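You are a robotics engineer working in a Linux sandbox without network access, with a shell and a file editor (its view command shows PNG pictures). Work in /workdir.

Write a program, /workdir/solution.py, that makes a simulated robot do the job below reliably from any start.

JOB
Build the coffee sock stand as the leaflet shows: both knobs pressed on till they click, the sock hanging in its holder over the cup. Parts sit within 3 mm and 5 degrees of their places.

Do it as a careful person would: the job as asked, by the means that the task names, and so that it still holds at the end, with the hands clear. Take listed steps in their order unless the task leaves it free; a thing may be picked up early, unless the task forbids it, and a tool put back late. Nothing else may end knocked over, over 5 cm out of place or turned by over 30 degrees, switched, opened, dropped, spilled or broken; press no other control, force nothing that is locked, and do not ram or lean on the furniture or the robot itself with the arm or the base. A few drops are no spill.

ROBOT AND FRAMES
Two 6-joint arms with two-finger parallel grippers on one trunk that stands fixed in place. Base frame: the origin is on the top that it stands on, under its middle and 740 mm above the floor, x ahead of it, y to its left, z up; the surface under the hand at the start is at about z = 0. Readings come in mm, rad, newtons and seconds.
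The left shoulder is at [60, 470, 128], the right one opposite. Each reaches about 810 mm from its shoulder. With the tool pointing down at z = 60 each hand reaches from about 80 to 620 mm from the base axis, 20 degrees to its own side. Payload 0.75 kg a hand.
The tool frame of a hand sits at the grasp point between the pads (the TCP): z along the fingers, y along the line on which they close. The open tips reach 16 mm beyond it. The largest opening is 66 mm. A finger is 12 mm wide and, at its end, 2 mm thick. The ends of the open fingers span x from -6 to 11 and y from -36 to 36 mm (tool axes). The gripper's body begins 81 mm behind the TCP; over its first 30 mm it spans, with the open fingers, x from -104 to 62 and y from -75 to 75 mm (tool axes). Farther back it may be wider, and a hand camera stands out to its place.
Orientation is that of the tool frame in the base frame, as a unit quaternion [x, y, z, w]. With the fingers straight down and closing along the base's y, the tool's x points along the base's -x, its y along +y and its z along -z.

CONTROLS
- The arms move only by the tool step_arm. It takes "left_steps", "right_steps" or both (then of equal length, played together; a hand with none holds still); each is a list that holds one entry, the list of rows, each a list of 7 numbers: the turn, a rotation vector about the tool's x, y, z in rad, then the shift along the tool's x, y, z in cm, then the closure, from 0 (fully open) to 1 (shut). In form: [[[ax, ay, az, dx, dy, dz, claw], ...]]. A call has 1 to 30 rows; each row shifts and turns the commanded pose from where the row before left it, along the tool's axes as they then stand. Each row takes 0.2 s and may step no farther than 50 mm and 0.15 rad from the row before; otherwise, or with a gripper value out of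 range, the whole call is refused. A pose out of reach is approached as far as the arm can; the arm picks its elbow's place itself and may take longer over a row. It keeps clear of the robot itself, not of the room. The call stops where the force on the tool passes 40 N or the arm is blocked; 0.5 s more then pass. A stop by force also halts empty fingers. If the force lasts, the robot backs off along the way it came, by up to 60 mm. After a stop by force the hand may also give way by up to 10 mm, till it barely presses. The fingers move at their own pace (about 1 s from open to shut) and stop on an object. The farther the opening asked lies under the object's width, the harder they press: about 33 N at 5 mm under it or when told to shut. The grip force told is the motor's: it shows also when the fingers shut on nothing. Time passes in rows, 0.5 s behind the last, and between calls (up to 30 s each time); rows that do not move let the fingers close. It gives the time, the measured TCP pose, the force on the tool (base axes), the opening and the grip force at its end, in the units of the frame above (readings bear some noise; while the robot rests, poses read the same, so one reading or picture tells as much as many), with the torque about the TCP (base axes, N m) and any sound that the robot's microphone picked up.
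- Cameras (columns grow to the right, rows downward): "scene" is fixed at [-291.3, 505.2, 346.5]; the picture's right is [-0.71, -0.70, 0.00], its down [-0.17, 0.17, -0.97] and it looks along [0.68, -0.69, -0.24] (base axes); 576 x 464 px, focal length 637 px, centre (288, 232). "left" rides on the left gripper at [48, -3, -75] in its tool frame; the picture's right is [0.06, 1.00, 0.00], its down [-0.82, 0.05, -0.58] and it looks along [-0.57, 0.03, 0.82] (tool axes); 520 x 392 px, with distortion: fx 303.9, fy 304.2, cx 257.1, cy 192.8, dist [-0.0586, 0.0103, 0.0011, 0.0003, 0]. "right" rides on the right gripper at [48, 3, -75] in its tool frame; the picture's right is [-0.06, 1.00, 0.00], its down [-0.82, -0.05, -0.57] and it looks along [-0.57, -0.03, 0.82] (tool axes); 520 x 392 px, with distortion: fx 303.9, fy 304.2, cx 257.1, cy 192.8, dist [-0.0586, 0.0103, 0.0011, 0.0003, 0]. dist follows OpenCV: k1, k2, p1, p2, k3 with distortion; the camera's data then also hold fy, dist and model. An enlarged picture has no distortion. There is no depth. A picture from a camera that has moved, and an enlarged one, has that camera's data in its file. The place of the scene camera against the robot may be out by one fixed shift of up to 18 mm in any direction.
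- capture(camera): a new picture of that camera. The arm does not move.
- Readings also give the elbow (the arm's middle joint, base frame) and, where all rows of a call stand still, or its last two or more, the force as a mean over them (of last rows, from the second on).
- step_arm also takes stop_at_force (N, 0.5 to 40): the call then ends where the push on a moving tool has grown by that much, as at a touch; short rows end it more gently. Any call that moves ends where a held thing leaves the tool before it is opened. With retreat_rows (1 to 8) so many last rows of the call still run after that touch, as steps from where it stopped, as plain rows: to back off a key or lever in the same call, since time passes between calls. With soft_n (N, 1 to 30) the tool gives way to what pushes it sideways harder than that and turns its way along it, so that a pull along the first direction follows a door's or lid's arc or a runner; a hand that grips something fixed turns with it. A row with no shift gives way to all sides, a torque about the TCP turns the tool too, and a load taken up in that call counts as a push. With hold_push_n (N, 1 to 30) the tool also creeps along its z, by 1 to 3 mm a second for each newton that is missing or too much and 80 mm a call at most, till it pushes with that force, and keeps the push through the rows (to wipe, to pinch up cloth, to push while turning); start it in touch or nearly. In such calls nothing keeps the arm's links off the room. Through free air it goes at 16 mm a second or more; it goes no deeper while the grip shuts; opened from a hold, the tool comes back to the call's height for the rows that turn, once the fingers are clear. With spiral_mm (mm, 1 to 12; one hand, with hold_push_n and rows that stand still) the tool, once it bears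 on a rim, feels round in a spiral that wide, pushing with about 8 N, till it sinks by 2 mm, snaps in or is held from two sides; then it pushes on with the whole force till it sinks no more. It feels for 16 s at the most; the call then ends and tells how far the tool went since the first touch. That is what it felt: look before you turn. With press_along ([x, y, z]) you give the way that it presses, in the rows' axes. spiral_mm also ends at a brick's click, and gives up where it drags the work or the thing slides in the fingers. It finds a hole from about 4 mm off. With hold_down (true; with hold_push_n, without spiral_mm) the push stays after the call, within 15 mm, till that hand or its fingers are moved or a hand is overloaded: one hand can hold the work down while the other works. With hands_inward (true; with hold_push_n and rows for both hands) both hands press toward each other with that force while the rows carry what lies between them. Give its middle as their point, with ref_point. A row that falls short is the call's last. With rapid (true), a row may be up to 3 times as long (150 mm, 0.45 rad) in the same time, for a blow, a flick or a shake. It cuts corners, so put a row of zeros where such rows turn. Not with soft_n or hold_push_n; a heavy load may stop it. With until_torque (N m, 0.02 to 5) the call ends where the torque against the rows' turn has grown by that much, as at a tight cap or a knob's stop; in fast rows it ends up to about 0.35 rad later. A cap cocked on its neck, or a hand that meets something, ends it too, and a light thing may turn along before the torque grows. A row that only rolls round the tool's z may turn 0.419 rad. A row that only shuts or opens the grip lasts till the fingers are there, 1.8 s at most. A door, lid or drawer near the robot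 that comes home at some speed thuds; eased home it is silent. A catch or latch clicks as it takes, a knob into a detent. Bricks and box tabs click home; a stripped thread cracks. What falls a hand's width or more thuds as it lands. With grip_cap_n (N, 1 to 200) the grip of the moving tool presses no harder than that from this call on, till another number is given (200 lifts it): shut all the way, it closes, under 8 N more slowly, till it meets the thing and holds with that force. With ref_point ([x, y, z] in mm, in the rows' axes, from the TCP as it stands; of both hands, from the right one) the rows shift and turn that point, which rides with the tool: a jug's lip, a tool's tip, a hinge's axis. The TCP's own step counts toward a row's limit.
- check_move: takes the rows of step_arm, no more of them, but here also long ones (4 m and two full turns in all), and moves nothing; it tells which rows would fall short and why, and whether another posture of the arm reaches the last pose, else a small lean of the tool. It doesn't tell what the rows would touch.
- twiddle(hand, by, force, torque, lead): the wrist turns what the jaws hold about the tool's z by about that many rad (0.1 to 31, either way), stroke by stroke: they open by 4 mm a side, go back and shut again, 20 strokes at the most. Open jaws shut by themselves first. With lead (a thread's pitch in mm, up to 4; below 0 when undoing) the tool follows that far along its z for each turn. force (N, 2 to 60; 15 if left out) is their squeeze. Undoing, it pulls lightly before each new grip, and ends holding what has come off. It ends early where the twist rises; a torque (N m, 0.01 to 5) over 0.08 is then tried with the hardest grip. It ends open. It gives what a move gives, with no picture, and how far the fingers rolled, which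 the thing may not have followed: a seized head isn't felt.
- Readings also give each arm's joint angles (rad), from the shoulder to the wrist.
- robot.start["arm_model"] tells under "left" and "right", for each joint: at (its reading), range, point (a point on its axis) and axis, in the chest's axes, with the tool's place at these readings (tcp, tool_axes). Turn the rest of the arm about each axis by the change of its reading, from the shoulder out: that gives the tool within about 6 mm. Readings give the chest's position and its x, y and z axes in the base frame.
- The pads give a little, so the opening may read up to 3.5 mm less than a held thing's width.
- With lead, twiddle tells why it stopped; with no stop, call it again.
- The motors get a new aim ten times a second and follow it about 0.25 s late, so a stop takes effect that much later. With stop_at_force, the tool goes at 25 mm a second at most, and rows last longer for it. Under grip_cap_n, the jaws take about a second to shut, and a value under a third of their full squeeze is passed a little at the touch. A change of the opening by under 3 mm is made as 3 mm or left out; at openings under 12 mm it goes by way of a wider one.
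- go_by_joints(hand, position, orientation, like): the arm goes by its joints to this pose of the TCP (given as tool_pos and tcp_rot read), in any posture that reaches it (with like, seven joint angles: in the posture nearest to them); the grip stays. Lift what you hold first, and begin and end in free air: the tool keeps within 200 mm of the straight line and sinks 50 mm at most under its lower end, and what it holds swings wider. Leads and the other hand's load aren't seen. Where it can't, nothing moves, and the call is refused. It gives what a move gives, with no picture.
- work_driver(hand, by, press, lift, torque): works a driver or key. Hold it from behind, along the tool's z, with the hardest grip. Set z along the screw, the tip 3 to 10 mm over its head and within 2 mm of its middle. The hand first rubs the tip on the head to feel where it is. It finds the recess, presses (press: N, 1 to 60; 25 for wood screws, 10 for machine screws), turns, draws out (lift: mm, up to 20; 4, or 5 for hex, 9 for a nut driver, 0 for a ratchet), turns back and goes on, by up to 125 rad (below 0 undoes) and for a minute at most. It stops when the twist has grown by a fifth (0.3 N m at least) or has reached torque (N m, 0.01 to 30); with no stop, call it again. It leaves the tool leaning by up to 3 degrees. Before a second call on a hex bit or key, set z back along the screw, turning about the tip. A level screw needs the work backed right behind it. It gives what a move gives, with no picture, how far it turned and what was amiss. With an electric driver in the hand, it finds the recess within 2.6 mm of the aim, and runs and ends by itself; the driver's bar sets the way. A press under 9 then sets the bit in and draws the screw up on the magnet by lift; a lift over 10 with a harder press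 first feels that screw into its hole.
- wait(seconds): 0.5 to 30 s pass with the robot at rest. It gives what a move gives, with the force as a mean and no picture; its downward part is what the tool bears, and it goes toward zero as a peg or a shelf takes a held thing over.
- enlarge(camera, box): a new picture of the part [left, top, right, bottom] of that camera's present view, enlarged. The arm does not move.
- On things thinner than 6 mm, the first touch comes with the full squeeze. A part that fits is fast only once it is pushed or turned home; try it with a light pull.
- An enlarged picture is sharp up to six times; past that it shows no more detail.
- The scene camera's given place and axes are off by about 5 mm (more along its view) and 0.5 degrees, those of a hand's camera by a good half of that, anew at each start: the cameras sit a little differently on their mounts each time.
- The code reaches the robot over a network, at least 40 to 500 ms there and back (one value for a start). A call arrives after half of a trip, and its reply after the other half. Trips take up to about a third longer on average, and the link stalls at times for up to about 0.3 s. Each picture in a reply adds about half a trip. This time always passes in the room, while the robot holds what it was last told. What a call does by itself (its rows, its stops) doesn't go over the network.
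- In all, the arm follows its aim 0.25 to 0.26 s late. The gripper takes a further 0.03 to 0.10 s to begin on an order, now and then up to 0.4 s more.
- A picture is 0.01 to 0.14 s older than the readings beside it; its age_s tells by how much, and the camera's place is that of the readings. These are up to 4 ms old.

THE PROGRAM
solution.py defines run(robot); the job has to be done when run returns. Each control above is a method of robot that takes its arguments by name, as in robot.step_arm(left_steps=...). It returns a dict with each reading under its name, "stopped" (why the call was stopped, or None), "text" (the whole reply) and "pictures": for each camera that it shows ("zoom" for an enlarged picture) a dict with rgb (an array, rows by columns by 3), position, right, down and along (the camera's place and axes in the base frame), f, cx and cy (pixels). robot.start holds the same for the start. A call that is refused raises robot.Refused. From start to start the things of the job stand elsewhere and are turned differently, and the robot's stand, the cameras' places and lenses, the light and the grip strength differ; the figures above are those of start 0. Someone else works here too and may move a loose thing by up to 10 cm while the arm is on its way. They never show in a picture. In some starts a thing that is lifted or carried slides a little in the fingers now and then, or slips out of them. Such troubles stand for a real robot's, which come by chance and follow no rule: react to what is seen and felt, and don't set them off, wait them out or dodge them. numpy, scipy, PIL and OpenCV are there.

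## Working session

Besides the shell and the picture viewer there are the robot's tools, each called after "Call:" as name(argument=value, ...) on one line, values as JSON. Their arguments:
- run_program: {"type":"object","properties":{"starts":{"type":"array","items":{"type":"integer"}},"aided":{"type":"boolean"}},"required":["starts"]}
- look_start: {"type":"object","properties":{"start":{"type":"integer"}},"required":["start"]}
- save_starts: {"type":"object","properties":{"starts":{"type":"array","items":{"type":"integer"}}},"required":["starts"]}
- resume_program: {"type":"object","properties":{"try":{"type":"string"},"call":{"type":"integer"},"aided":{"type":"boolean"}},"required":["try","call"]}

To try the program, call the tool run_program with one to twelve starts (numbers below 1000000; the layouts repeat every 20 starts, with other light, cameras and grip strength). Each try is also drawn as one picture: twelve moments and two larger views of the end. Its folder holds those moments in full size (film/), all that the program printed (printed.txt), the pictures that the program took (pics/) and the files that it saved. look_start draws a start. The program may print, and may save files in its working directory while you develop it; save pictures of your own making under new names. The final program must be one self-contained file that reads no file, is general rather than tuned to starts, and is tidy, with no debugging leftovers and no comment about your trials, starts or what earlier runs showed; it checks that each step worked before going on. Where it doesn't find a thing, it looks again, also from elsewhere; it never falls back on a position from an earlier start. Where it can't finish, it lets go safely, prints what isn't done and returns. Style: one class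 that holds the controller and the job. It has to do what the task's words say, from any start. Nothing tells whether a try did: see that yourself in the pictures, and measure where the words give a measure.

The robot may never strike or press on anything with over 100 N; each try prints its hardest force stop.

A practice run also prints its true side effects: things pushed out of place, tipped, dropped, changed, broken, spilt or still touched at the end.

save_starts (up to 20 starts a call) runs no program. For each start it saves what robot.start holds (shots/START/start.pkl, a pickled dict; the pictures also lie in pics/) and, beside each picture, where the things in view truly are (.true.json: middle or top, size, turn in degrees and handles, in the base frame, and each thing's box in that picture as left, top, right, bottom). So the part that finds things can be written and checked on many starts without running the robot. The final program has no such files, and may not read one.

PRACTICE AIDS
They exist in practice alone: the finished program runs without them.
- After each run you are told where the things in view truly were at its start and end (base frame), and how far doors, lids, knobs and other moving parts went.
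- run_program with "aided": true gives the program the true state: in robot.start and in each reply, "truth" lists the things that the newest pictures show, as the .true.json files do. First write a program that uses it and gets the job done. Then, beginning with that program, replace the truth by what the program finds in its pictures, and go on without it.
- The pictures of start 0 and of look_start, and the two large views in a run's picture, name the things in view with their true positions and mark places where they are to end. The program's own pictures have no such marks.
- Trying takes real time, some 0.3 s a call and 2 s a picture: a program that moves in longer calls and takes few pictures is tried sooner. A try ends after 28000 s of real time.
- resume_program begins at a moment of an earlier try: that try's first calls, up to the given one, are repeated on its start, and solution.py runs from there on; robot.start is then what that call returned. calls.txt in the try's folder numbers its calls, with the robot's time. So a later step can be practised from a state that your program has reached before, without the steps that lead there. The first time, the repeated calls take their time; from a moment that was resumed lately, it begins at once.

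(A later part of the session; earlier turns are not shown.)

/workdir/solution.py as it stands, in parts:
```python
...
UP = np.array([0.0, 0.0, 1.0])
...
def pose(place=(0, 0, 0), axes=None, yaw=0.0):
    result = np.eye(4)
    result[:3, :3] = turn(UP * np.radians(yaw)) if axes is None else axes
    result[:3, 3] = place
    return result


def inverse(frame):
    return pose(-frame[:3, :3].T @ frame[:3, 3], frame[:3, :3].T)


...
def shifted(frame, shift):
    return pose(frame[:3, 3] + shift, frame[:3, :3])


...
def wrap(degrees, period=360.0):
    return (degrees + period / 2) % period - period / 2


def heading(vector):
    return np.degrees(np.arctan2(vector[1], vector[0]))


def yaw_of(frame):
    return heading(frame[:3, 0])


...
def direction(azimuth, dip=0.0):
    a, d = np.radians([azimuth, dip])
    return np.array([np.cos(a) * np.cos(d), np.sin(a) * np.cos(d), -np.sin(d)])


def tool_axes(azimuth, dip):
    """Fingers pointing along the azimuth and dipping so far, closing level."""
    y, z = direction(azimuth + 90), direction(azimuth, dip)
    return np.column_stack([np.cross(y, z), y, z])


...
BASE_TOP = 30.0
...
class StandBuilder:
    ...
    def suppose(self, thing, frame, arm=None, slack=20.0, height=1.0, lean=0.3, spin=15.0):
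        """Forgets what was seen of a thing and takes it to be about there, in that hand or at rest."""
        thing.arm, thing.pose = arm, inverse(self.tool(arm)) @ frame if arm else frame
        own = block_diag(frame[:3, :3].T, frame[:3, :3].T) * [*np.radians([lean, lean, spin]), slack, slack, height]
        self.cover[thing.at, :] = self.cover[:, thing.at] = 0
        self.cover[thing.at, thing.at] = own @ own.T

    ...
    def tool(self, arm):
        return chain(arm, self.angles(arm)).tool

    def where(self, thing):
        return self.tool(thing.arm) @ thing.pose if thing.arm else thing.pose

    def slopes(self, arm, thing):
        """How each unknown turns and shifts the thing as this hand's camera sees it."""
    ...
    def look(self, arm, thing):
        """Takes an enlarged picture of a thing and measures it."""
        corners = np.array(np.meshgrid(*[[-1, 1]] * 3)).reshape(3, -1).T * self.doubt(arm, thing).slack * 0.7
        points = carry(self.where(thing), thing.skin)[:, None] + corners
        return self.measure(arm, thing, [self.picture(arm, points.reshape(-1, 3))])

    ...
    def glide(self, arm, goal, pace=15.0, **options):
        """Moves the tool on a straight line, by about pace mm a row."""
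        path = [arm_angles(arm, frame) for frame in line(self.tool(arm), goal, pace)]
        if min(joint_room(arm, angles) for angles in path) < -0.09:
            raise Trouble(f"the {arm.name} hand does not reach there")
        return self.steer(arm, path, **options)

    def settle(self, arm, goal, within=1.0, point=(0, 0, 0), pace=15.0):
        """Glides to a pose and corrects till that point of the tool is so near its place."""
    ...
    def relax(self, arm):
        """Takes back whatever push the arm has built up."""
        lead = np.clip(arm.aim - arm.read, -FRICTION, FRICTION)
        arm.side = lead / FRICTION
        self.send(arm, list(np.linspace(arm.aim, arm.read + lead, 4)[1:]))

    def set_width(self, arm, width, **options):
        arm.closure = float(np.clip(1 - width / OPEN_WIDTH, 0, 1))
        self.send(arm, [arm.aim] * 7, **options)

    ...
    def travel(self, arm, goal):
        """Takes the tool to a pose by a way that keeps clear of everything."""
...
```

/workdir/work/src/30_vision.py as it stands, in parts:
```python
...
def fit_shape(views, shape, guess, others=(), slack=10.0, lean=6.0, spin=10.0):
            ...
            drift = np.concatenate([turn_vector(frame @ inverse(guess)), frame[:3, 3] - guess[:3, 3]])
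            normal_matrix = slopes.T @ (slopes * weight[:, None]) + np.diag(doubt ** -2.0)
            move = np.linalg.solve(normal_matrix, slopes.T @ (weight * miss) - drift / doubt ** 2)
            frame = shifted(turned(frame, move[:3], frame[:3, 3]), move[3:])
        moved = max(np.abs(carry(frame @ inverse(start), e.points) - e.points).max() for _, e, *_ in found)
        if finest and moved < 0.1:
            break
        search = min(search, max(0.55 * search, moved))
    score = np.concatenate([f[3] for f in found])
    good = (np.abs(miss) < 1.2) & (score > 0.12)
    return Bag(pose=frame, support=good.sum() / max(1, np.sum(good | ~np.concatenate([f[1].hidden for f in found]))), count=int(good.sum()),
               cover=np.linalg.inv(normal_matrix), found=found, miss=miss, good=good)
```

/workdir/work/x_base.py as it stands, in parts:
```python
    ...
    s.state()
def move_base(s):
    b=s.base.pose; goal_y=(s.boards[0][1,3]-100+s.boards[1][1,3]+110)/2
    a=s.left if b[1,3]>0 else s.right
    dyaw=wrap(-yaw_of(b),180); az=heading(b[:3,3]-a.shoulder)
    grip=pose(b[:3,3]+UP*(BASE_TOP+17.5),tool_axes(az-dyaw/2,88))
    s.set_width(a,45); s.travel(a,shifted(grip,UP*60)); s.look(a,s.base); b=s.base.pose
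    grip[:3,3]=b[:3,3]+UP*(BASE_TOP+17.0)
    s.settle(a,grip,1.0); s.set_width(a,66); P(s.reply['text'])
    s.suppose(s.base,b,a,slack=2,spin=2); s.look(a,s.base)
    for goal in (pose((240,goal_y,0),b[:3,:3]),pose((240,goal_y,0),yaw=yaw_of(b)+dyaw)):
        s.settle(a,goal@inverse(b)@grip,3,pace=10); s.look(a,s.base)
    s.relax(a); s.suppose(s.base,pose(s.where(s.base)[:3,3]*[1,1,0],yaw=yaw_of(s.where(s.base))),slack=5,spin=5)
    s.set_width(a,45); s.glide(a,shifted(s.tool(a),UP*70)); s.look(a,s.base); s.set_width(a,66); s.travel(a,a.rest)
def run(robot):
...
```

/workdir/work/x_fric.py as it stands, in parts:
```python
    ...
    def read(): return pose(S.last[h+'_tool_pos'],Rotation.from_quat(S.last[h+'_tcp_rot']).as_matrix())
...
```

```bash
cd /workdir/runs/010_start0; cut -c1-260 log.txt
```

```text
#0 MEAS left fingers ok sup 0.96 n 140 slack 8.6 sur 8 off [ 0.1  0.1 -0.2] [-2.7 -2.2  5.8] -> (348.6 67.2 252.2) yaw 180.0 tilt 179.2  0.1s
#0 MEAS right fingers ok sup 1.00 n 149 slack 8.6 sur 4 off [0.  0.  0.2] [-3.5 -0.   3.6] -> (349.3 -230.2 253.2) yaw 179.9 tilt 179.2  0.1s
  #1 t2 l 5 rows [323.  103.4 282.5] lag [  0 -22   1  -2  10   0] F [  7.4 -10.9   5.5] w 65.9 0.1   
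  #2 t5 l 12 rows [214.9 313.  325.1] lag [ 1  6 -4  3  1  0] F [ 1.8 -4.   5.7] w 65.9 0.1   
  #3 t7 r 5 rows [ 313.4 -260.   290. ] lag [  0 -13   3   0   5   0] F [5.8 5.6 3.8] w 65.9 0.0   
  #4 t10 r 12 rows [ 219.3 -311.6  321.5] lag [ 0 -2 -1  3 -1 -5] F [2.2 3.1 4.5] w 65.9 0.1   
  #5 t14 l 18 rows [354.5  -9.9 182.1] lag [-3  3  7 -1 -2  7] F [-5.3 10.2 -3.8] w 65.9 0.0   
#6 MEAS left fingers ok sup 0.95 n 134 slack 2.3 sur 1 off [ 0.1 -0.  -0.1] [0.1 0.2 0.3] -> (354.5 -9.9 182.1) yaw 80.8 tilt 172.6  0.0s
#7 MEAS left base ok sup 0.82 n 229 slack 68.9 sur 0 off [-0.5  0.2 -2.5] [-2.5 -0.7 -0.5] -> (334.1 -106.5 -0.0) yaw -92.6 tilt 0.0 [([334.0, -108.0, 18.0], -91.0, 0)] 0.1s
#8 MEAS left holder ok sup 0.50 n 137 slack 49.0 sur 4 off [ 0.4  0.1 -0.8] [-0.9 10.9  4.7] -> (236.3 -345.7 20.5) yaw -86.2 tilt 0.2 [([236.0, -350.0, 26.0], -86.0, 0)] 0.1s
#9 MEAS left sock ok sup 0.66 n 173 slack 30.7 sur 5 off [-0.1 -0.3  1.6] [-0.8 13.2  3.6] -> (346.3 -287.9 110.9) yaw -84.3 tilt 0.1 [([350.0, -330.0, 71.0], -86.0, 0)] 0.2s
  #10 t20 l 16 rows [245.1 -58.1 174.7] lag [  5 -27  -7  -6   3  -6] F [ 1.4 -2.4 -1.9] w 65.9 0.1   
#11 MEAS left fingers ok sup 0.94 n 137 slack 1.9 sur 0 off [-0.1  0.  -0. ] [-0.   0.   0.1] -> (245.1 -58.1 174.7) yaw 149.5 tilt 172.5  0.0s
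#12 MEAS left base ok sup 0.87 n 324 slack 11.5 sur 4 off [0.3 1.1 0.2] [-2.3 -0.2 -2.6] -> (333.1 -110.2 -1.0) yaw -91.4 tilt 0.2 [([334.0, -108.0, 18.0], -91.0, 0)] 0.4s
#13 MEAS left sock ok sup 0.58 n 44 slack 6.8 sur 19 off [-0.1  0.4 -0.9] [-4.6 -3.9  0.1] -> (345.7 -292.5 109.6) yaw -84.1 tilt 0.2 [([350.0, -330.0, 71.0], -86.0, 0)] 0.2s
  #14 t26 l 21 rows [210.  318.4 332.8] lag [-8  6 -4  1  5 -6] F [ 2.6 -3.5  4. ] w 65.9 0.1   
  #15 t29 r 11 rows [ 237.3 -141.5  186.4] lag [  1   9  -3   5 -11   6] F [-3.5 -7.1 -3. ] w 65.9 0.1   
#16 MEAS right fingers ok sup 0.91 n 134 slack 2.3 sur 1 off [-0.1 -0.1  0. ] [-0.  -0.  -0.1] -> (237.3 -141.5 186.4) yaw -161.9 tilt 172.3  0.0s
#17 MEAS right base ok sup 0.84 n 246 slack 60.3 sur 4 off [1.9 3.3 0.5] [-14.8   8.7  -4.4] -> (334.6 -108.0 0.2) yaw -91.5 tilt 0.3 [([334.0, -108.0, 18.0], -91.0, 0)] 0.3s
#18 MEAS right post FAIL sup 0.00 n 0 slack 27.2 sur -1 off [0. 0. 0.] [0. 0. 0.] -> (350.0 120.0 30.0) yaw -90.0 tilt 0.0 [([350.0, 120.0, 121.0], -90.0, 0)] 0.0s
#19 MEAS right cup ok sup 0.86 n 42 slack 27.1 sur 1 off [ 0.7 -0.1 -0.1] [-0.7 -0.8  2.6] -> (277.8 96.7 10.2) yaw -95.5 tilt 0.1 [([276.0, 79.0, 39.0], -95.0, 0)] 0.1s
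  #20 t35 r 17 rows [ 333.  -208.7  185.9] lag [-2  9 -7  2 -1  1] F [-3.6 -3.5 -2.1] w 65.9 0.1   
#21 MEAS right fingers ok sup 0.97 n 140 slack 1.9 sur 1 off [-0.   0.1  0.1] [ 0.  -0.2  0.3] -> (332.9 -208.7 186.0) yaw -92.5 tilt 171.3  0.0s
#22 MEAS right base ok sup 0.76 n 310 slack 11.4 sur 5 off [ 0.3 -1.2  0.4] [ 1.9 -0.6 -1.1] -> (333.3 -109.2 -0.0) yaw -91.7 tilt 0.2 [([334.0, -108.0, 18.0], -91.0, 0)] 0.2s
#23 MEAS right post ok sup 0.92 n 69 slack 27.2 sur 2 off [ 1.6 -0.2 -0. ] [ 1.6  0.5 -1.7] -> (351.1 194.8 29.6) yaw -90.5 tilt 0.1 [([350.0, 195.0, 121.0], -90.0, 0)] 0.1s
#24 MEAS right post FAIL sup 0.76 n 215 slack 26.5 sur 65 off [  4.4  -0.3 -10.8] [  0.1 -11.4   6.9] -> (350.0 120.0 30.0) yaw -90.0 tilt 0.0 [([350.0, 120.0, 121.0], -90.0, 0)] 0.3s
#25 MEAS right knob ok sup 0.66 n 49 slack 26.9 sur 5 off [3.9 0.3 4.1] [ 2.  -1.6  0.4] -> (226.8 203.0 10.2) yaw -87.5 tilt 0.1 [([225.0, 205.0, 24.0], -90.0, 0)] 0.2s
#26 MEAS right knob ok sup 0.63 n 33 slack 26.6 sur 3 off [-1.  -0.5  9.5] [ 1.3  0.2 -1.1] -> (284.2 204.5 9.9) yaw -84.5 tilt 0.0 [([283.0, 205.0, 24.0], -90.0, 0)] 0.2s
#27 MEAS right cup ok sup 0.80 n 281 slack 6.0 sur 2 off [ 0.1 -0.1 -0.4] [ 0.7  2.7 -1.4] -> (278.0 98.9 10.0) yaw -96.0 tilt 0.2 [([276.0, 79.0, 39.0], -95.0, 0)] 0.2s
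  #28 t41 r 11 rows [ 219.8 -311.2  322.4] lag [-4 -4  2  4 11  1] F [3.8 2.7 2.9] w 65.9 0.0   
left offset [-0.6  0.   0.   0.9 -0.1 -2. ] wob [ 0. -0. -0.  0. -0. -0.] sh [ 59.9 469.3 127.6] mount [ 44.6  -2.  -69. ]
right offset [ 0.9  0.4 -0.4 -3.5  1.   2.3] wob [-0.  0.  0.  0.  0.  0.] sh [  59.1 -468.7  129.5] mount [ 43.5   2.4 -71.3]
    base (332.5 -108.7 0.4) yaw -91.7 tilt 0.3
    post (350.8 194.9 29.6) yaw -90.1 tilt 0.1
    post (350.0 120.0 30.0) yaw -90.0 tilt 0.0
    knob (226.3 203.9 10.3) yaw -87.1 tilt 0.1
    knob (284.0 204.5 9.9) yaw -84.6 tilt 0.0
    cup (278.0 98.9 10.0) yaw -96.0 tilt 0.2
    holder (235.2 -347.2 20.3) yaw -86.0 tilt 0.2
    sock (345.2 -293.7 109.7) yaw -84.2 tilt 0.2
  #29 t44 r 7 rows [ 218.9 -312.   322.7] lag [-4  0  0  4 10  1] F [3.3 3.6 4.3] w 44.9 0.0   
  #30 t47 r 15 rows [ 333.1 -111.8  106. ] lag [  3  15 -12   4  -4  -3] F [-3.7 -4.7 -0.3] w 44.9 0.1   
#31 MEAS right base ok sup 0.75 n 224 slack 7.8 sur 10 off [-0.4 -1.  -0.6] [-0.4 -0.6 -0.7] -> (332.6 -109.3 0.2) yaw -91.6 tilt 0.2 [([334.0, -108.0, 18.0], -91.0, 0)] 0.1s
  #32 t50 r 5 rows [ 333.4 -107.1   47.8] lag [ 1 11  5  2 -3 -2] F [1.6 1.7 2.6] w 44.9 0.1   
  #33 t51 r 2 rows [ 332.6 -106.9   47.5] lag [ -6 -10  11   5   0  -5] F [6.  7.3 3.9] w 44.7 0.1   
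  #34 t52 r 2 rows [ 332.2 -109.5   47.2] lag [ -8 -10  12   4  -1  -5] F [1.7 3.9 1.6] w 44.9 0.2   
  #35 t59 r 7 rows [ 333.3 -110.9   47.2] lag [ -4 -10  12   4  -3  -5] F [2.8 4.2 2.6] w 51.7 0.1   
time_s: 58.7
left_tool_pos: [209.1, 317.7, 334.1]
left_tcp_rot: [0.395, 0.912, -0.058, 0.097]
left_contact_force: [2.3, -3.6, 3.2]
left_mean force: [2.77, -3.21, 3.52]
left_wrist_torque: [-0.09, -0.14, 0.07]
left_gripper_width: 65.9
left_gripper_force: 0.1
left_joint angles: [0.757, -0.559, 0.0, 1.737, 0.042, 1.74, -0.051]
left_elbow: [-18.9, 544.1, 414.1]
right_tool_pos: [331.6, -106.6, 48.1]
right_tcp_rot: [0.742, -0.669, -0.037, -0.02]
right_contact_force: [2.8, 4.2, 2.6]
right_mean force: [1.92, 4.46, 2.48]
right_wrist_torque: [0.1, -0.13, -0.09]
right_gripper_width: 51.7
right_gripper_force: 0.1
right_joint angles: [0.897, 0.414, 0.0, 1.613, 0.08, 1.075, -0.815]
right_elbow: [169.1, -332.9, 378.9]
right joints allow a turn about the tool's z of: [3.84, -2.094]
chest position: [-0.1, 0.0, 127.9]
chest axes: [[1.0, 0.0, 0.0001], [0.0, 1.0, 0.0], [-0.0001, 0.0, 1.0]]
#36 MEAS right base ok sup 0.70 n 252 slack 7.0 sur 1 off [ 0.1 -0.2 -0.3] [ 0.1 -1.  -1.2] -> (332.7 -110.5 -0.6) yaw -92.0 tilt 0.1 [([334.0, -108.0, 18.0], -91.0, 0)] 0.2s
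  #37 t62 r 11 rows [ 251.5 -103.3   49.5] lag [18  3  1 34 10 -4] F [7.7 1.2 4.2] w 65.1 0.1   
  #38 t63 r 3 rows [240.4 -98.5  48.4] lag [22 20 -1 34  2  4] F [ 4.5 -9.4  7.2] w 64.9 0.1   
#39 MEAS right base FAIL sup 0.69 n 256 slack 2.8 sur 2966 off [-0.2 -1.1 -5.8] [-4.4 -6.4 -1.2] -> (239.4 -98.0 0.6) yaw -91.4 tilt 0.6 [([236.0, -104.0, 18.0], -97.0, 0)] 0.1s
  #41 t75 r 48 rows [226.9 -98.1  46.4] lag [  3  24 -10   5 -14  29] F [ -7.7 -17.9  16.2] w 64.3 0.0   
  #42 t76 r 3 rows [232.8 -94.8  46.7] lag [-13  26 -14 -11 -15  22] F [-12.8 -12.4  14.8] w 65.1 0.1   
  #43 t77 r 2 rows [239.1 -95.6  46.8] lag [-17  23 -10 -11  -6   5] F [-9.5 -6.5  8.4] w 65.7 0.1   
#44 MEAS right base FAIL sup 0.05 n 19 slack 2.8 sur -1 off [0. 0. 0.] [0. 0. 0.] -> (239.9 -94.9 -1.0) yaw 179.9 tilt 0.5 [([231.0, -87.0, 18.0], -99.0, 0)] 0.2s
  #45 t79 r 3 rows [240.  -95.2  47.4] lag [-2  9 -3  1 -3  7] F [-5.  -5.6  3.9] w 65.7 0.0   
  #46 t81 r 7 rows [242.9 -97.2  47.4] lag [ 3  9 -3  9 -6  4] F [-1.9 -8.8  1.7] w 45.8 2.5   
  #47 t83 r 6 rows [239.2 -95.8 108.2] lag [ -2 -27 -10   6  10  -6] F [ 0.2  0.2 -4.8] w 44.7 0.1   
#48 MEAS right base ok sup 0.56 n 136 slack 18.6 sur 19 off [-1.   2.7 -2. ] [-12.6  10.   -0.1] -> (234.4 -85.7 -0.0) yaw 178.7 tilt 0.4 [([231.0, -83.0, 18.0], -99.0, 0)] 0.3s
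  #49 t86 r 7 rows [242.5 -97.7 109.7] lag [ -2 -25 -10   6   8  -5] F [ 0.3  1.6 -3.7] w 65.7 0.0   
  #50 t90 r 15 rows [ 214.3 -314.   325. ] lag [-2  0 -5  4  9  1] F [0.9 3.4 3.2] w 65.7 0.0   
left offset [-0.6  0.1 -0.1  1.  -0.3 -2. ] wob [ 0.  0. -0.  0. -0. -0.] sh [ 60.3 468.2 128. ] mount [ 44.6  -2.  -69. ]
right offset [ 0.6  0.2 -0.2 -3.6  1.   1.8] wob [-0. -0. -0. -0. -0.  0.] sh [  60.1 -468.9  128.9] mount [ 43.6   2.3 -71.3]
    base (234.4 -85.7 -0.0) yaw 178.7 tilt 0.4
    post (351.3 193.5 29.6) yaw -90.1 tilt 0.1
    post (350.0 120.0 30.0) yaw -90.0 tilt 0.0
    knob (226.7 202.2 10.3) yaw -86.8 tilt 0.1
    knob (284.5 203.0 9.9) yaw -84.7 tilt 0.0
    cup (278.7 96.7 10.2) yaw -95.9 tilt 0.2
    holder (236.6 -348.9 20.3) yaw -86.0 tilt 0.2
    sock (346.3 -295.6 109.6) yaw -84.2 tilt 0.3
```

```bash
cd /workdir/work; python3 - <<'EOF'
s=open('x_base.py').read()
a=s.index('def move_base'); b=s.index('def run')
s=s[:a]+'''def move_base(s):
    b=s.base.pose; goal_y=(s.boards[0][1,3]-100+s.boards[1][1,3]+110)/2
    a=s.left if b[1,3]>0 else s.right
    dyaw=wrap(-yaw_of(b),180); az=heading(b[:3,3]-a.shoulder)-dyaw/2
    s.set_width(a,28); s.travel(a,pose(b[:3,3]+UP*100+34.3*direction(az+90),tool_axes(az,90))); s.look(a,s.base); b=s.base.pose
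    grip=pose(b[:3,3]+UP*(BASE_TOP+16.5)+34.3*direction(az+90),tool_axes(az,90))
    s.settle(a,grip,1.0); s.set_width(a,0)
    s.suppose(s.base,b,a,slack=2,spin=2); s.look(a,s.base)
    for goal in (pose((240,goal_y,0),b[:3,:3]),pose((240,goal_y,0),yaw=yaw_of(b)+dyaw)):
        s.settle(a,goal@inverse(b)@grip,3,pace=12); s.suppose(s.base,s.where(s.base),a,slack=3,spin=10,lean=2); s.look(a,s.base)
    s.relax(a); s.suppose(s.base,pose(s.where(s.base)[:3,3]*[1,1,0],yaw=yaw_of(s.where(s.base))),slack=5,spin=5)
    s.set_width(a,28); s.glide(a,shifted(s.tool(a),UP*70)); s.look(a,s.base); s.set_width(a,66); s.travel(a,a.rest)
'''+s[b:]
open('x_base.py','w').write(s)
EOF
cat src/*.py harness.py x_base.py > ../solution.py
```

```text
(no output)
```

Call:
run_program(starts=[0,8], aided=true)

```text
start 0: the program ran to its end; ended at 92 s after 56 calls; force stops 0; side effects: none; picture: runs/011_start0/film.png
truly, at the start (base frame, mm): sock stand base middle [334.0, -108.0, 18.0], turned -91.0 degrees; turned post middle [350.0, 195.0, 121.0], turned -90.0 degrees; turned post middle [350.0, 120.0, 121.0], turned -90.0 degrees; sock holder middle [236.0, -350.0, 26.0], turned -86.0 degrees; coffee sock middle [350.0, -330.0, 71.0], turned -86.0 degrees; little enamel cup middle [276.0, 79.0, 39.0], turned -95.0 degrees; post knob middle [225.0, 205.0, 24.0], turned -90.0 degrees; post knob middle [283.0, 205.0, 24.0], turned -90.0 degrees; post board middle [290.0, 140.0, 15.0], turned -90.0 degrees; sock board middle [291.0, -346.0, 55.0], turned -86.0 degrees; sock stand leaflet middle [576.0, -15.0, 133.0], turned -85.0 degrees
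truly, at the end (base frame, mm): sock stand base middle [247.0, -97.0, 18.0], turned -122.0 degrees; turned post middle [350.0, 195.0, 121.0], turned -90.0 degrees; turned post middle [350.0, 120.0, 121.0], turned -90.0 degrees; sock holder middle [236.0, -350.0, 26.0], turned -86.0 degrees; coffee sock middle [350.0, -330.0, 71.0], turned -86.0 degrees; little enamel cup middle [276.0, 79.0, 39.0], turned -95.0 degrees; post knob middle [225.0, 205.0, 24.0], turned -90.0 degrees; post knob middle [283.0, 205.0, 24.0], turned -90.0 degrees; sock board middle [291.0, -346.0, 55.0], turned -86.0 degrees; post board middle [290.0, 140.0, 15.0], turned -90.0 degrees

start 8: the program ran to its end; ended at 85 s after 61 calls; force stops 0; side effects: none; picture: runs/011_start8/film.png
truly, at the start (base frame, mm): sock stand base middle [278.0, -46.0, 18.0], turned 58.0 degrees; turned post middle [350.0, 245.0, 121.0], turned -90.0 degrees; turned post middle [350.0, 170.0, 121.0], turned -90.0 degrees; sock holder middle [244.0, -289.0, 26.0], turned -90.0 degrees; coffee sock middle [359.0, -278.0, 71.0], turned -90.0 degrees; little enamel cup middle [262.0, 168.0, 39.0], turned 105.0 degrees; post knob middle [225.0, 255.0, 24.0], turned -90.0 degrees; post knob middle [283.0, 255.0, 24.0], turned -90.0 degrees; post board middle [290.0, 190.0, 15.0], turned -90.0 degrees; sock board middle [299.0, -289.0, 55.0], turned -90.0 degrees; sock stand leaflet middle [630.0, -11.0, 133.0], turned -91.0 degrees
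truly, at the end (base frame, mm): sock stand base middle [240.0, -43.0, 18.0], turned 19.0 degrees; turned post middle [350.0, 245.0, 121.0], turned -90.0 degrees; turned post middle [350.0, 170.0, 121.0], turned -90.0 degrees; sock holder middle [244.0, -289.0, 26.0], turned -90.0 degrees; coffee sock middle [359.0, -278.0, 71.0], turned -90.0 degrees; little enamel cup middle [262.0, 168.0, 39.0], turned 105.0 degrees; post knob middle [225.0, 255.0, 24.0], turned -90.0 degrees; post knob middle [283.0, 255.0, 24.0], turned -90.0 degrees; sock board middle [299.0, -289.0, 55.0], turned -90.0 degrees; post board middle [290.0, 190.0, 15.0], turned -90.0 degrees
```

```bash
cd /workdir/runs/; for s in 0 8; do awk '/^    sock/{c++} c==1' 011_start$s/log.txt | cut -c1-230 | grep -v '^    '; done
```

```text
  #29 t44 r 7 rows [ 219.6 -311.4  322.6] lag [ 0 -2  3  1  6  3] F [3.2 4.  5. ] w 27.9 0.0   
  #30 t48 r 15 rows [ 297.6 -115.9   98.5] lag [  2  14 -11   8  -6  -9] F [-3.4 -6.  -0.9] w 27.9 0.0   
#31 MEAS right base ok sup 0.79 n 236 slack 7.7 sur 3 off [ 0.1  0.3 -0.1] [ 1.1  0.3 -0.7] -> (332.0 -108.8 0.4) yaw -91.9 tilt 0.4 [([334.0, -108.0, 18.0], -91.0, 0)] 0.1s
  #32 t50 r 5 rows [ 298.9 -109.5   48.8] lag [ -3  10  14  11 -13  -6] F [1.2 1.7 3.5] w 27.9 0.1   
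  #33 t51 r 2 rows [ 298.6 -111.    47.8] lag [-8 -4 10 12  2 -6] F [5.9 7.7 5.8] w 27.7 0.1   
  #34 t52 r 2 rows [ 297.4 -113.4   48.4] lag [-6 18 -1  8  4 -3] F [-5.3 -3.9  5.2] w 27.9 0.1   
  #35 t53 r 2 rows [ 298.  -112.7   48.1] lag [-5 20  1  3 -5 -3] F [-2.7 -2.7  5.8] w 27.7 0.0   
  #36 t56 r 7 rows [ 298.  -112.7   48.1] lag [-5 20  1  3 -5  4] F [-4.2 -4.8  4.9] w 8.8 32.8   
#37 MEAS right base ok sup 0.70 n 152 slack 7.0 sur 12 off [ 0.3 -1.5  0.2] [-0.1  0.5  0.2] -> (331.8 -108.4 0.6) yaw -91.5 tilt 0.4 [([335.0, -108.0, 18.0], -92.0, 0)] 0.2s
  #38 t59 r 9 rows [ 219.1 -107.1   47.2] lag [21  3 11 34 -4 -4] F [10.7  4.5  7.7] w 8.2 32.6   
  #39 t60 r 3 rows [ 208.1 -103.6   47.7] lag [ 26  16   8  38  -1 -13] F [ 9.1 -4.   9.7] w 8.4 33.2   
#40 MEAS right base ok sup 0.74 n 164 slack 10.0 sur 3 off [-1.6 -0.9 -4.7] [ 0.9 -4.1  0.1] -> (242.7 -103.4 0.2) yaw -96.6 tilt 1.8 [([244.0, -102.0, 18.0], -97.0, 0)] 0.3s
  #42 t70 r 40 rows [220.9 -62.2  47.7] lag [ -1  33  -7  17 -12  44] F [ -4.  -18.8  14.8] w 12.4 33.3   
  #43 t71 r 3 rows [224.9 -59.5  47.2] lag [-18  33  -3  -3 -23  41] F [ -9.6 -14.1  17.3] w 11.8 33.2   
  #44 t72 r 2 rows [227.1 -58.1  47.2] lag [-35  32  10 -15 -18  27] F [-11.2  -1.1  18.8] w 10.9 33.0   
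  #45 t74 r 2 rows [234.2 -59.4  47.3] lag [-38  31  16 -20  -2  24] F [-11.4   3.2  15.6] w 9.4 32.3   
  #46 t75 r 2 rows [238.7 -62.1  47.8] lag [-34  24  23 -13   2  19] F [-6.2  9.2 14.1] w 8.4 32.9   
  #47 t76 r 2 rows [239.2 -63.4  46.9] lag [-23  17  26  -1   8  16] F [-1.5 16.3 14.9] w 7.8 33.0   
  #48 t77 r 2 rows [239.8 -64.4  47.3] lag [-12  19  26  -1  14  20] F [ 1.8 14.3 11.2] w 7.8 33.1   
  #49 t78 r 2 rows [239.5 -63.6  47.8] lag [-3 32 29  1 19 28] F [ 5.4 14.2 18.3] w 7.8 32.6   
#50 MEAS right base ok sup 0.65 n 134 slack 10.0 sur 3 off [ 1.7 -1.2  5.9] [3.3 1.3 0.3] -> (244.3 -96.8 0.4) yaw -178.9 tilt 0.5 [([247.0, -97.0, 18.0], -121.0, 0)] 0.4s
  #51 t80 r 3 rows [239.6 -64.4  47.8] lag [-4  9  5  8 -1  9] F [-0.8 -1.8  1.3] w 7.6 32.9   
  #52 t82 r 7 rows [241.2 -66.7  47.8] lag [ 1  9  5  9 -8 -3] F [-1.4 -3.   1.5] w 28.3 0.0   
  #53 t84 r 6 rows [239.  -66.3 109.6] lag [ -4 -24 -11  11  -2 -11] F [-0.3 -0.6 -4.9] w 28.3 0.2   
#54 MEAS right base ok sup 0.58 n 148 slack 18.8 sur 7 off [ 0.   2.  -0.9] [-2.  -0.3  1. ] -> (245.7 -98.2 0.2) yaw -179.0 tilt 0.3 [([247.0, -97.0, 18.0], -122.0, 0)] 0.3s
  #55 t88 r 7 rows [240.2 -65.5 112.3] lag [ -4 -19  -9  11  -2  -8] F [ 2.8  4.5 -1.9] w 65.9 0.1   
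  #56 t92 r 16 rows [ 218.1 -311.2  324.2] lag [ 5 -6  0  0 10  4] F [2.9 4.5 5.3] w 65.9 0.1   
left offset [-0.5  0.   0.1  0.8 -0.2 -1.9] wob [ 0.  0.  0.  0. -0. -0.] sh [ 59.8 469.9 127.7] mount [ 44.6  -2.  -69. ]
right offset [ 1.2  0.4 -0.3 -3.9  0.9  2.8] wob [ 0. -0. -0. -0. -0.  0.] sh [  59.1 -469.2  130.2] mount [ 43.5   2.3 -71.3]
  #34 t42 r 7 rows [ 220.5 -314.3  323.2] lag [ 8  1  2 -2  2  7] F [1.3 3.8 3.2] w 28.0 0.1   
  #35 t46 r 18 rows [238.3 -45.5  97.3] lag [ -2  13  -8   8  -9 -12] F [-2.9 -7.  -0.8] w 28.0 0.1   
#36 MEAS right base ok sup 0.87 n 223 slack 8.0 sur 2 off [-0.3 -0.4  0.2] [ 0.6 -0.2 -1.4] -> (277.5 -45.5 -0.1) yaw 57.8 tilt 0.3 [([278.0, -46.0, 18.0], 58.0, 0)] 0.1s
  #37 t48 r 5 rows [244.6 -44.8  47.4] lag [-4 12  9 10 -7 -7] F [0.6 2.4 2.8] w 28.0 0.0   
  #38 t49 r 2 rows [244.6 -45.   47. ] lag [ 2  4 10  1  5 -1] F [ 4.6 10.9  8.8] w 27.8 0.1   
  #39 t50 r 2 rows [243.6 -45.9  46.9] lag [ 1  7 11  5  9 -3] F [2.4 7.4 7.5] w 27.6 0.1   
  #40 t52 r 7 rows [242.9 -47.2  47.3] lag [-2  9  9 12  4 13] F [1.7 3.5 5.5] w 8.4 28.3   
#41 MEAS right base ok sup 0.80 n 175 slack 7.0 sur 8 off [-1.1 -0.5  0.1] [-0.6 -0.6 -0.1] -> (277.0 -45.9 -0.3) yaw 57.7 tilt 0.3 [([277.0, -47.0, 18.0], 58.0, 0)] 0.3s
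  #42 t54 r 5 rows [219.6 -49.1  46.7] lag [25 -5 14 30 -1 12] F [9.  5.  4.8] w 8.0 28.0   
  #43 t56 r 3 rows [201.  -45.7  46.9] lag [17 -1  9 26  0 -5] F [6.2 4.  1.7] w 7.6 28.6   
  #44 t57 r 2 rows [200.1 -45.8  46.9] lag [  3  21  -6  14  -5 -11] F [ 0.1 -7.   5.3] w 7.4 28.0   
  #45 t58 r 2 rows [200.2 -45.2  47.1] lag [ -5  23  -7   5 -11 -11] F [ -4.7 -10.4   7.9] w 7.4 28.2   
  #46 t59 r 2 rows [200.4 -44.9  47.1] lag [-13  25  -8  -3 -15  -7] F [-8.1 -9.9 12.1] w 7.4 27.7   
  #47 t60 r 2 rows [202.1 -44.1  46.6] lag [-20  23  -4  -9 -19   2] F [-10.5 -13.8   9.6] w 7.4 28.1   
  #48 t61 r 2 rows [205.  -43.7  46.4] lag [-22   9   6 -11 -11   1] F [-6.7  3.4 12.8] w 7.4 28.3   
#49 MEAS right base ok sup 0.83 n 170 slack 10.0 sur 3 off [-1.5 -0.5 -7.2] [ 0.3 -3.7  0.4] -> (239.0 -46.1 -1.2) yaw 48.9 tilt 0.9 [([239.0, -46.0, 18.0], 49.0, 0)] 0.2s
  #50 t67 r 27 rows [227.5 -19.8  47.4] lag [-13  27  -9   7  -7  41] F [ -6.9 -14.6   8.3] w 12.0 28.0   
  #51 t68 r 2 rows [228.7 -17.1  46.9] lag [  6  23   0  16 -14  44] F [ -1.5 -13.5   8. ] w 11.6 28.1   
  #52 t69 r 2 rows [224.3 -14.5  47.3] lag [  9   3  17  23 -14  30] F [6.3 2.1 3.9] w 10.2 27.8   
  #53 t70 r 2 rows [222.4 -13.4  46.9] lag [10  3 19 25  2 17] F [ 8.7 10.3  9. ] w 8.4 28.5   
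  #54 t71 r 2 rows [222.3 -13.9  47.5] lag [13  6 18 23 16 20] F [11.  12.   8.6] w 8.4 27.8   
#55 MEAS right base ok sup 0.66 n 139 slack 10.0 sur 3 off [ 0.4 -0.3  1.5] [3.6 2.9 0.8] -> (241.9 -40.8 0.1) yaw -7.3 tilt 0.7 [([241.0, -42.0, 18.0], 20.0, 0)] 0.3s
  #56 t73 r 3 rows [220.5 -14.7  47.5] lag [-2  6  5  6 -4  8] F [-1.4 -3.1  3.9] w 8.0 28.2   
  #57 t75 r 7 rows [222.5 -16.   47.5] lag [ 0  6  5 13 -7  1] F [-0.3 -3.9  1.5] w 28.0 0.1   
  #58 t77 r 6 rows [221.9 -13.8 107.9] lag [  0 -30  -2   6   1   2] F [-0.9 -1.5 -4.7] w 28.0 0.0   
#59 MEAS right base ok sup 0.61 n 159 slack 18.8 sur 2 off [-0.1  1.3 -0.3] [-0.8 -1.1  0.2] -> (241.2 -42.8 0.0) yaw -7.2 tilt 0.2 [([240.0, -43.0, 18.0], 19.0, 0)] 0.3s
  #60 t80 r 7 rows [222.6 -13.2 108.5] lag [  0 -30   0   6   1   2] F [-0.3 -0.8 -5.3] w 66.0 0.0   
  #61 t85 r 19 rows [ 214.2 -315.9  325.9] lag [ 5  0  3 -7  5  1] F [2.3 4.2 5.4] w 66.0 0.0   
left offset [ 0.6 -0.3 -0.  -1.9  0.8 -0.7] wob [ 0. -0. -0. -0.  0. -0.] sh [ 61.1 470.4 127.2] mount [ 46.1  -4.4 -77.7]
right offset [-1.1 -0.3  0.1  3.6  0.2 -2.7] wob [ 0. -0. -0. -0. -0.  0.] sh [  60.2 -472.5  127.9] mount [ 48.2   5.1 -72.7]
```

```bash
cd /workdir/work; python3 - <<'EOF'
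s=open('src/30_vision.py').read()
a=s.index("    score = np.concatenate([f[3] for f in found])")
s=s[:a]+'''    good = (np.abs(miss) < 1.2) & (np.concatenate([each[3] for each in found]) > 0.12)
    shown = good | ~np.concatenate([each[1].hidden for each in found])
    telling = np.abs(slopes[:, :3] @ frame[:3, 2]) > 12 * np.linalg.norm(slopes[:, 3:], axis=1)
    support = min(good.sum() / max(1, shown.sum()), (np.sum(good & telling) + 5) / (np.sum(shown & telling) + 5))
    return Bag(pose=frame, support=support, count=int(good.sum()), cover=np.linalg.inv(normal_matrix),
               found=found, good=good)


'''
open('src/30_vision.py','w').write(s)
s=open('x_base.py').read()
a=s.index('def move_base'); b=s.index('def run')
s=s[:a]+'''def move_base(s):
    b=s.base.pose; goal_y=(s.boards[0][1,3]-100+s.boards[1][1,3]+110)/2
    a=s.left if b[1,3]>0 else s.right
    dyaw=wrap(-yaw_of(b),180); az=heading(b[:3,3]-a.shoulder)-dyaw/2
    s.set_width(a,28); s.travel(a,pose(b[:3,3]+UP*100+34.3*direction(az+90),tool_axes(az,90))); s.look(a,s.base); b=s.base.pose
    grip=pose(b[:3,3]+UP*(BASE_TOP+16.5)+34.3*direction(az+90),tool_axes(az,90))
    s.glide(a,shifted(grip,UP*10)); s.settle(a,grip,2.0); s.set_width(a,0); s.relax(a)
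    s.suppose(s.base,b,a,slack=2,spin=2); s.look(a,s.base)
    for goal in (pose(b[:3,3]+UP*5,b[:3,:3]),pose((240,goal_y,5),b[:3,:3]),pose((240,goal_y,5),yaw=yaw_of(b)+dyaw)):
        s.glide(a,goal@inverse(b)@grip,pace=12); s.suppose(s.base,s.where(s.base),a,slack=3,spin=10,lean=2,height=3); s.look(a,s.base)
    s.glide(a,shifted(s.tool(a),-UP*4))
    s.relax(a); s.suppose(s.base,pose(s.where(s.base)[:3,3]*[1,1,0],yaw=yaw_of(s.where(s.base))),slack=5,spin=5)
    s.set_width(a,28); s.glide(a,shifted(s.tool(a),UP*70)); s.look(a,s.base); s.set_width(a,66); s.travel(a,a.rest)
'''+s[b:]
open('x_base.py','w').write(s)
EOF
cat src/*.py harness.py x_base.py > ../solution.py
```

```text
(no output)
```

Call:
run_program(starts=[0,8], aided=true)

```text
start 0: the program ran to its end; ended at 83 s after 51 calls; force stops 0; side effects: none; picture: runs/012_start0/film.png
truly, at the start (base frame, mm): sock stand base middle [334.0, -108.0, 18.0], turned -91.0 degrees; turned post middle [350.0, 195.0, 121.0], turned -90.0 degrees; turned post middle [350.0, 120.0, 121.0], turned -90.0 degrees; sock holder middle [236.0, -350.0, 26.0], turned -86.0 degrees; coffee sock middle [350.0, -330.0, 71.0], turned -86.0 degrees; little enamel cup middle [276.0, 79.0, 39.0], turned -95.0 degrees; post knob middle [225.0, 205.0, 24.0], turned -90.0 degrees; post knob middle [283.0, 205.0, 24.0], turned -90.0 degrees; post board middle [290.0, 140.0, 15.0], turned -90.0 degrees; sock board middle [291.0, -346.0, 55.0], turned -86.0 degrees; sock stand leaflet middle [576.0, -15.0, 133.0], turned -85.0 degrees
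truly, at the end (base frame, mm): sock stand base middle [242.0, -100.0, 18.0], turned -152.0 degrees; turned post middle [350.0, 195.0, 121.0], turned -90.0 degrees; turned post middle [350.0, 120.0, 121.0], turned -90.0 degrees; sock holder middle [236.0, -350.0, 26.0], turned -86.0 degrees; coffee sock middle [350.0, -330.0, 71.0], turned -86.0 degrees; little enamel cup middle [276.0, 79.0, 39.0], turned -95.0 degrees; post knob middle [225.0, 205.0, 24.0], turned -90.0 degrees; post knob middle [283.0, 205.0, 24.0], turned -90.0 degrees; sock board middle [291.0, -346.0, 55.0], turned -86.0 degrees; post board middle [290.0, 140.0, 15.0], turned -90.0 degrees

start 8: the program ran to its end; ended at 76 s after 54 calls; force stops 0; side effects: none; picture: runs/012_start8/film.png
truly, at the start (base frame, mm): sock stand base middle [278.0, -46.0, 18.0], turned 58.0 degrees; turned post middle [350.0, 245.0, 121.0], turned -90.0 degrees; turned post middle [350.0, 170.0, 121.0], turned -90.0 degrees; sock holder middle [244.0, -289.0, 26.0], turned -90.0 degrees; coffee sock middle [359.0, -278.0, 71.0], turned -90.0 degrees; little enamel cup middle [262.0, 168.0, 39.0], turned 105.0 degrees; post knob middle [225.0, 255.0, 24.0], turned -90.0 degrees; post knob middle [283.0, 255.0, 24.0], turned -90.0 degrees; post board middle [290.0, 190.0, 15.0], turned -90.0 degrees; sock board middle [299.0, -289.0, 55.0], turned -90.0 degrees; sock stand leaflet middle [630.0, -11.0, 133.0], turned -91.0 degrees
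truly, at the end (base frame, mm): sock stand base middle [233.0, -39.0, 18.0], turned -4.0 degrees; turned post middle [350.0, 245.0, 121.0], turned -90.0 degrees; turned post middle [350.0, 170.0, 121.0], turned -90.0 degrees; sock holder middle [244.0, -289.0, 26.0], turned -90.0 degrees; coffee sock middle [359.0, -278.0, 71.0], turned -90.0 degrees; little enamel cup middle [262.0, 168.0, 39.0], turned 105.0 degrees; post knob middle [225.0, 255.0, 24.0], turned -90.0 degrees; post knob middle [283.0, 255.0, 24.0], turned -90.0 degrees; sock board middle [299.0, -289.0, 55.0], turned -90.0 degrees; post board middle [290.0, 190.0, 15.0], turned -90.0 degrees
```

```bash
cd /workdir/runs/; for s in 0 8; do awk '/^    sock/{c++} c==1' 012_start$s/log.txt | cut -c1-230 | grep -v '^    '; done
```

```text
  #30 t44 r 7 rows [ 219.6 -310.7  322. ] lag [-5 -5  2  4  8 -3] F [2.8 3.4 5. ] w 27.9 0.0   
  #31 t48 r 15 rows [ 300.6 -117.9   99.1] lag [  3  14 -12   9  -5  -3] F [-4.6 -6.6 -0.7] w 27.9 0.1   
#32 MEAS right base ok sup 0.77 n 232 slack 7.7 sur 3 off [-0.1  0.5 -0.1] [ 0.5  0.2 -1. ] -> (333.5 -109.5 0.1) yaw -92.0 tilt 0.1 [([334.0, -108.0, 18.0], -91.0, 0)] 0.2s
  #33 t50 r 4 rows [ 299.9 -109.9   58.8] lag [ -2   9  14  10 -14  -3] F [1.4 1.7 2.7] w 27.9 0.1   
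  #34 t51 r 2 rows [ 298.8 -111.6   48. ] lag [-10  10  17  12 -14 -15] F [ 0.8  0.7 11.8] w 27.5 0.1   
  #35 t52 r 2 rows [ 299.2 -112.1   48. ] lag [-11  13  18   9 -11 -14] F [-1.5  3.2 14.2] w 27.5 0.2   
  #36 t55 r 7 rows [ 299.9 -113.2   48.3] lag [ -7  15  16   6 -11   4] F [-0.7  1.7 10.1] w 8.4 32.8   
  #37 t56 r 3 rows [ 299.9 -113.2   48.3] lag [-2  9  5  3 -3  5] F [-0.5  3.6  9.8] w 8.4 33.3   
#38 MEAS right base ok sup 0.70 n 152 slack 7.0 sur 6 off [ 0.1 -1.   0. ] [0.6 0.  0.6] -> (334.0 -109.5 0.5) yaw -91.9 tilt 0.5 [([335.0, -108.0, 18.0], -92.0, 0)] 0.4s
  #39 t58 r 2 rows [ 298.5 -113.9   50.2] lag [ -2 -10  -6   2   1  12] F [-1.6 -2.3 -4.9] w 8.2 32.5   
#40 MEAS right base ok sup 0.74 n 159 slack 10.0 sur 1 off [ 1.3  0.  -2.9] [ 0.1 -1.2 -0.6] -> (332.6 -112.1 1.8) yaw -94.8 tilt 0.6 [([334.0, -111.0, 19.0], -94.0, 1)] 0.2s
  #41 t61 r 9 rows [ 211.6 -103.6   47.9] lag [  7 -22   6  22  -1  -8] F [ 6.4  4.6 -2.1] w 8.2 33.2   
#42 MEAS right base FAIL sup 0.41 n 160 slack 10.0 sur -1 off [0. 0. 0.] [0. 0. 0.] -> (246.3 -103.1 -0.2) yaw -96.8 tilt 1.0 [([248.0, -102.0, 18.0], -97.0, 0)] 0.4s
  #43 t68 r 39 rows [226.7 -68.4  55.2] lag [0 0 0 0 0 0] F [-0.1 -0.5 -0.6] w 0.0 22.4   STOP stopped in row 29 (right hand): the held thing left the tool; the commanded pose is now the measured one
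#44 MEAS right base ok sup 0.77 n 131 slack 10.0 sur 11 off [-0.3  0.4 18.4] [ 3.8 -1.7 -7.5] -> (240.4 -102.4 -0.2) yaw -152.2 tilt 0.4 [([242.0, -100.0, 18.0], -152.0, 0)] 0.4s
  #45 t70 r 2 rows [226.5 -68.9  52.8] lag [ 0 15  1  0 -2  0] F [ 0.8 -1.5  3.3] w 0.0 22.8   
  #46 t71 r 3 rows [226.2 -68.8  52.8] lag [ 0  9  1 -2 -2  1] F [ 0.1 -2.5  1.8] w 0.0 23.0   
  #47 t74 r 7 rows [226.3 -69.5  52.8] lag [ 0  9  1  0 -5  0] F [-1.  -4.1 -0.8] w 27.9 0.0   
  #48 t76 r 6 rows [225.8 -68.2 118. ] lag [ -2 -21  -4  -1   4   0] F [-0.5 -0.4 -4.6] w 27.9 0.1   
#49 MEAS right base ok sup 0.79 n 250 slack 19.0 sur 3 off [ 0.9  0.1 -0. ] [ 0.6  1.4 -0.6] -> (240.5 -103.4 -0.2) yaw -152.1 tilt 0.3 [([242.0, -100.0, 18.0], -152.0, 0)] 0.2s
  #50 t79 r 7 rows [225.8 -69.2 117.9] lag [ -2 -21  -4  -1   4   0] F [ 0.5  2.6 -3.8] w 65.9 0.1   
  #51 t82 r 16 rows [ 218.5 -316.4  323.9] lag [ 24   3  -4 -15   7  21] F [2.4 4.  3.5] w 65.9 0.1   
left offset [-0.5  0.  -0.   0.9 -0.2 -1.8] wob [-0. -0. -0. -0.  0.  0.] sh [ 59.4 469.2 128.6] mount [ 44.7  -2.1 -69. ]
right offset [ 1.   0.4 -0.3 -3.9  1.2  2.7] wob [ 0.  0.  0. -0.  0.  0.] sh [  59.2 -468.2  130.4] mount [ 43.5   2.4 -71.4]
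  #34 t42 r 7 rows [ 220.4 -314.6  323.4] lag [ 7 -2  5 -2  1 10] F [3.  3.9 5.5] w 28.0 0.0   
  #35 t46 r 18 rows [236.6 -45.6  97.1] lag [ -4  14 -13   9  -2  -8] F [-3.4 -9.  -1.3] w 28.0 0.1   
#36 MEAS right base ok sup 0.92 n 235 slack 8.0 sur 3 off [-0.3 -0.6  0.2] [ 1.   0.6 -1.6] -> (276.5 -45.4 0.2) yaw 57.8 tilt 0.3 [([278.0, -46.0, 18.0], 58.0, 0)] 0.1s
  #37 t48 r 4 rows [244.1 -43.9  59. ] lag [-7 11 11 10 -6 -9] F [0.6 1.8 2.7] w 28.0 0.1   
  #38 t49 r 2 rows [243.8 -47.   47.6] lag [-3 13 12 11 -7 -6] F [ 1.   3.5 10.9] w 28.0 0.3   
  #39 t51 r 7 rows [242.8 -46.4  48.5] lag [-2 15 12  2 -7 15] F [-0.2  0.5  8.1] w 8.4 28.1   
  #40 t52 r 3 rows [242.7 -46.3  48.5] lag [-3  9  5  4 -3  6] F [-0.4 -0.7  4. ] w 8.4 28.0   
#41 MEAS right base ok sup 0.85 n 185 slack 7.0 sur 6 off [-0.8 -0.6  0.1] [0.  0.1 0.9] -> (276.7 -45.0 0.7) yaw 57.8 tilt 0.3 [([278.0, -46.0, 18.0], 58.0, 0)] 0.3s
  #42 t54 r 2 rows [241.3 -48.5  48.5] lag [  0 -13 -11   1   3  12] F [-1.9 -4.3 -6.3] w 8.0 28.2   
#43 MEAS right base ok sup 0.89 n 190 slack 10.0 sur 1 off [ 0.2  0.1 -2.7] [-0. -2.  0.] -> (275.3 -50.2 0.7) yaw 54.3 tilt 0.9 [([276.0, -50.0, 18.0], 54.0, 0)] 0.3s
  #44 t56 r 4 rows [211.6 -47.4  46.9] lag [  8 -27   6  18  -6   1] F [ 6.6 10.5 -2.9] w 7.8 27.9   
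#45 MEAS right base ok sup 0.88 n 186 slack 10.0 sur 0 off [-0.   0.3 -2.1] [-0.3 -0.5 -0.2] -> (245.8 -50.5 -0.8) yaw 51.1 tilt 1.2 [([246.0, -50.0, 18.0], 51.0, 0)] 0.2s
  #46 t62 r 26 rows [214.4 -13.6  55.7] lag [-1  1 -4  8 -4 12] F [ -3.7 -10.6  -6.4] w 8.0 28.5   
#47 MEAS right base ok sup 0.81 n 174 slack 10.0 sur 5 off [ 3.8 -0.5  2. ] [ 0.6  2.5 -3.1] -> (231.4 -40.2 4.6) yaw -2.9 tilt 4.0 [([233.0, -42.0, 22.0], -3.0, 4)] 0.4s
  #48 t64 r 2 rows [215.6 -11.3  53.8] lag [-1  1 12 10 -6  7] F [ 1.   1.6 -1.1] w 7.8 27.7   
  #49 t65 r 3 rows [215.6 -11.3  53.8] lag [-1  1  5  3 -3  4] F [-2.  -1.7 -1.8] w 7.8 28.2   
  #50 t67 r 7 rows [216.5 -11.6  53.8] lag [-1  1  5  8 -3  4] F [-0.5 -3.   0.3] w 27.8 0.1   
  #51 t69 r 6 rows [216.7 -10.9 113.8] lag [ -1 -36   5   8  -4   0] F [ 0.2 -1.1 -5. ] w 27.8 0.0   
#52 MEAS right base ok sup 0.90 n 238 slack 19.0 sur 0 off [ 0.   0.2 -0.9] [-0.1 -2.2 -0.5] -> (232.9 -39.5 -0.1) yaw -4.0 tilt 0.1 [([233.0, -39.0, 18.0], -4.0, 0)] 0.1s
  #53 t72 r 7 rows [217.  -10.1 115.6] lag [ -1 -34   7   8  -4   0] F [ 0.7  2.6 -3. ] w 65.8 0.1   
  #54 t76 r 19 rows [ 214.3 -315.5  325.1] lag [ 5 -2  5 -6  8  4] F [2.9 4.1 4.9] w 65.8 0.1   
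left offset [ 0.6 -0.3  0.2 -2.   0.6 -0.7] wob [ 0. -0. -0. -0. -0. -0.] sh [ 61.  471.  127.4] mount [ 46.1  -4.3 -77.7]
right offset [-1.1 -0.4  0.1  3.7  0.2 -2.6] wob [ 0. -0. -0. -0. -0. -0.] sh [  60.2 -472.4  128.4] mount [ 48.2   5.1 -72.7]
```

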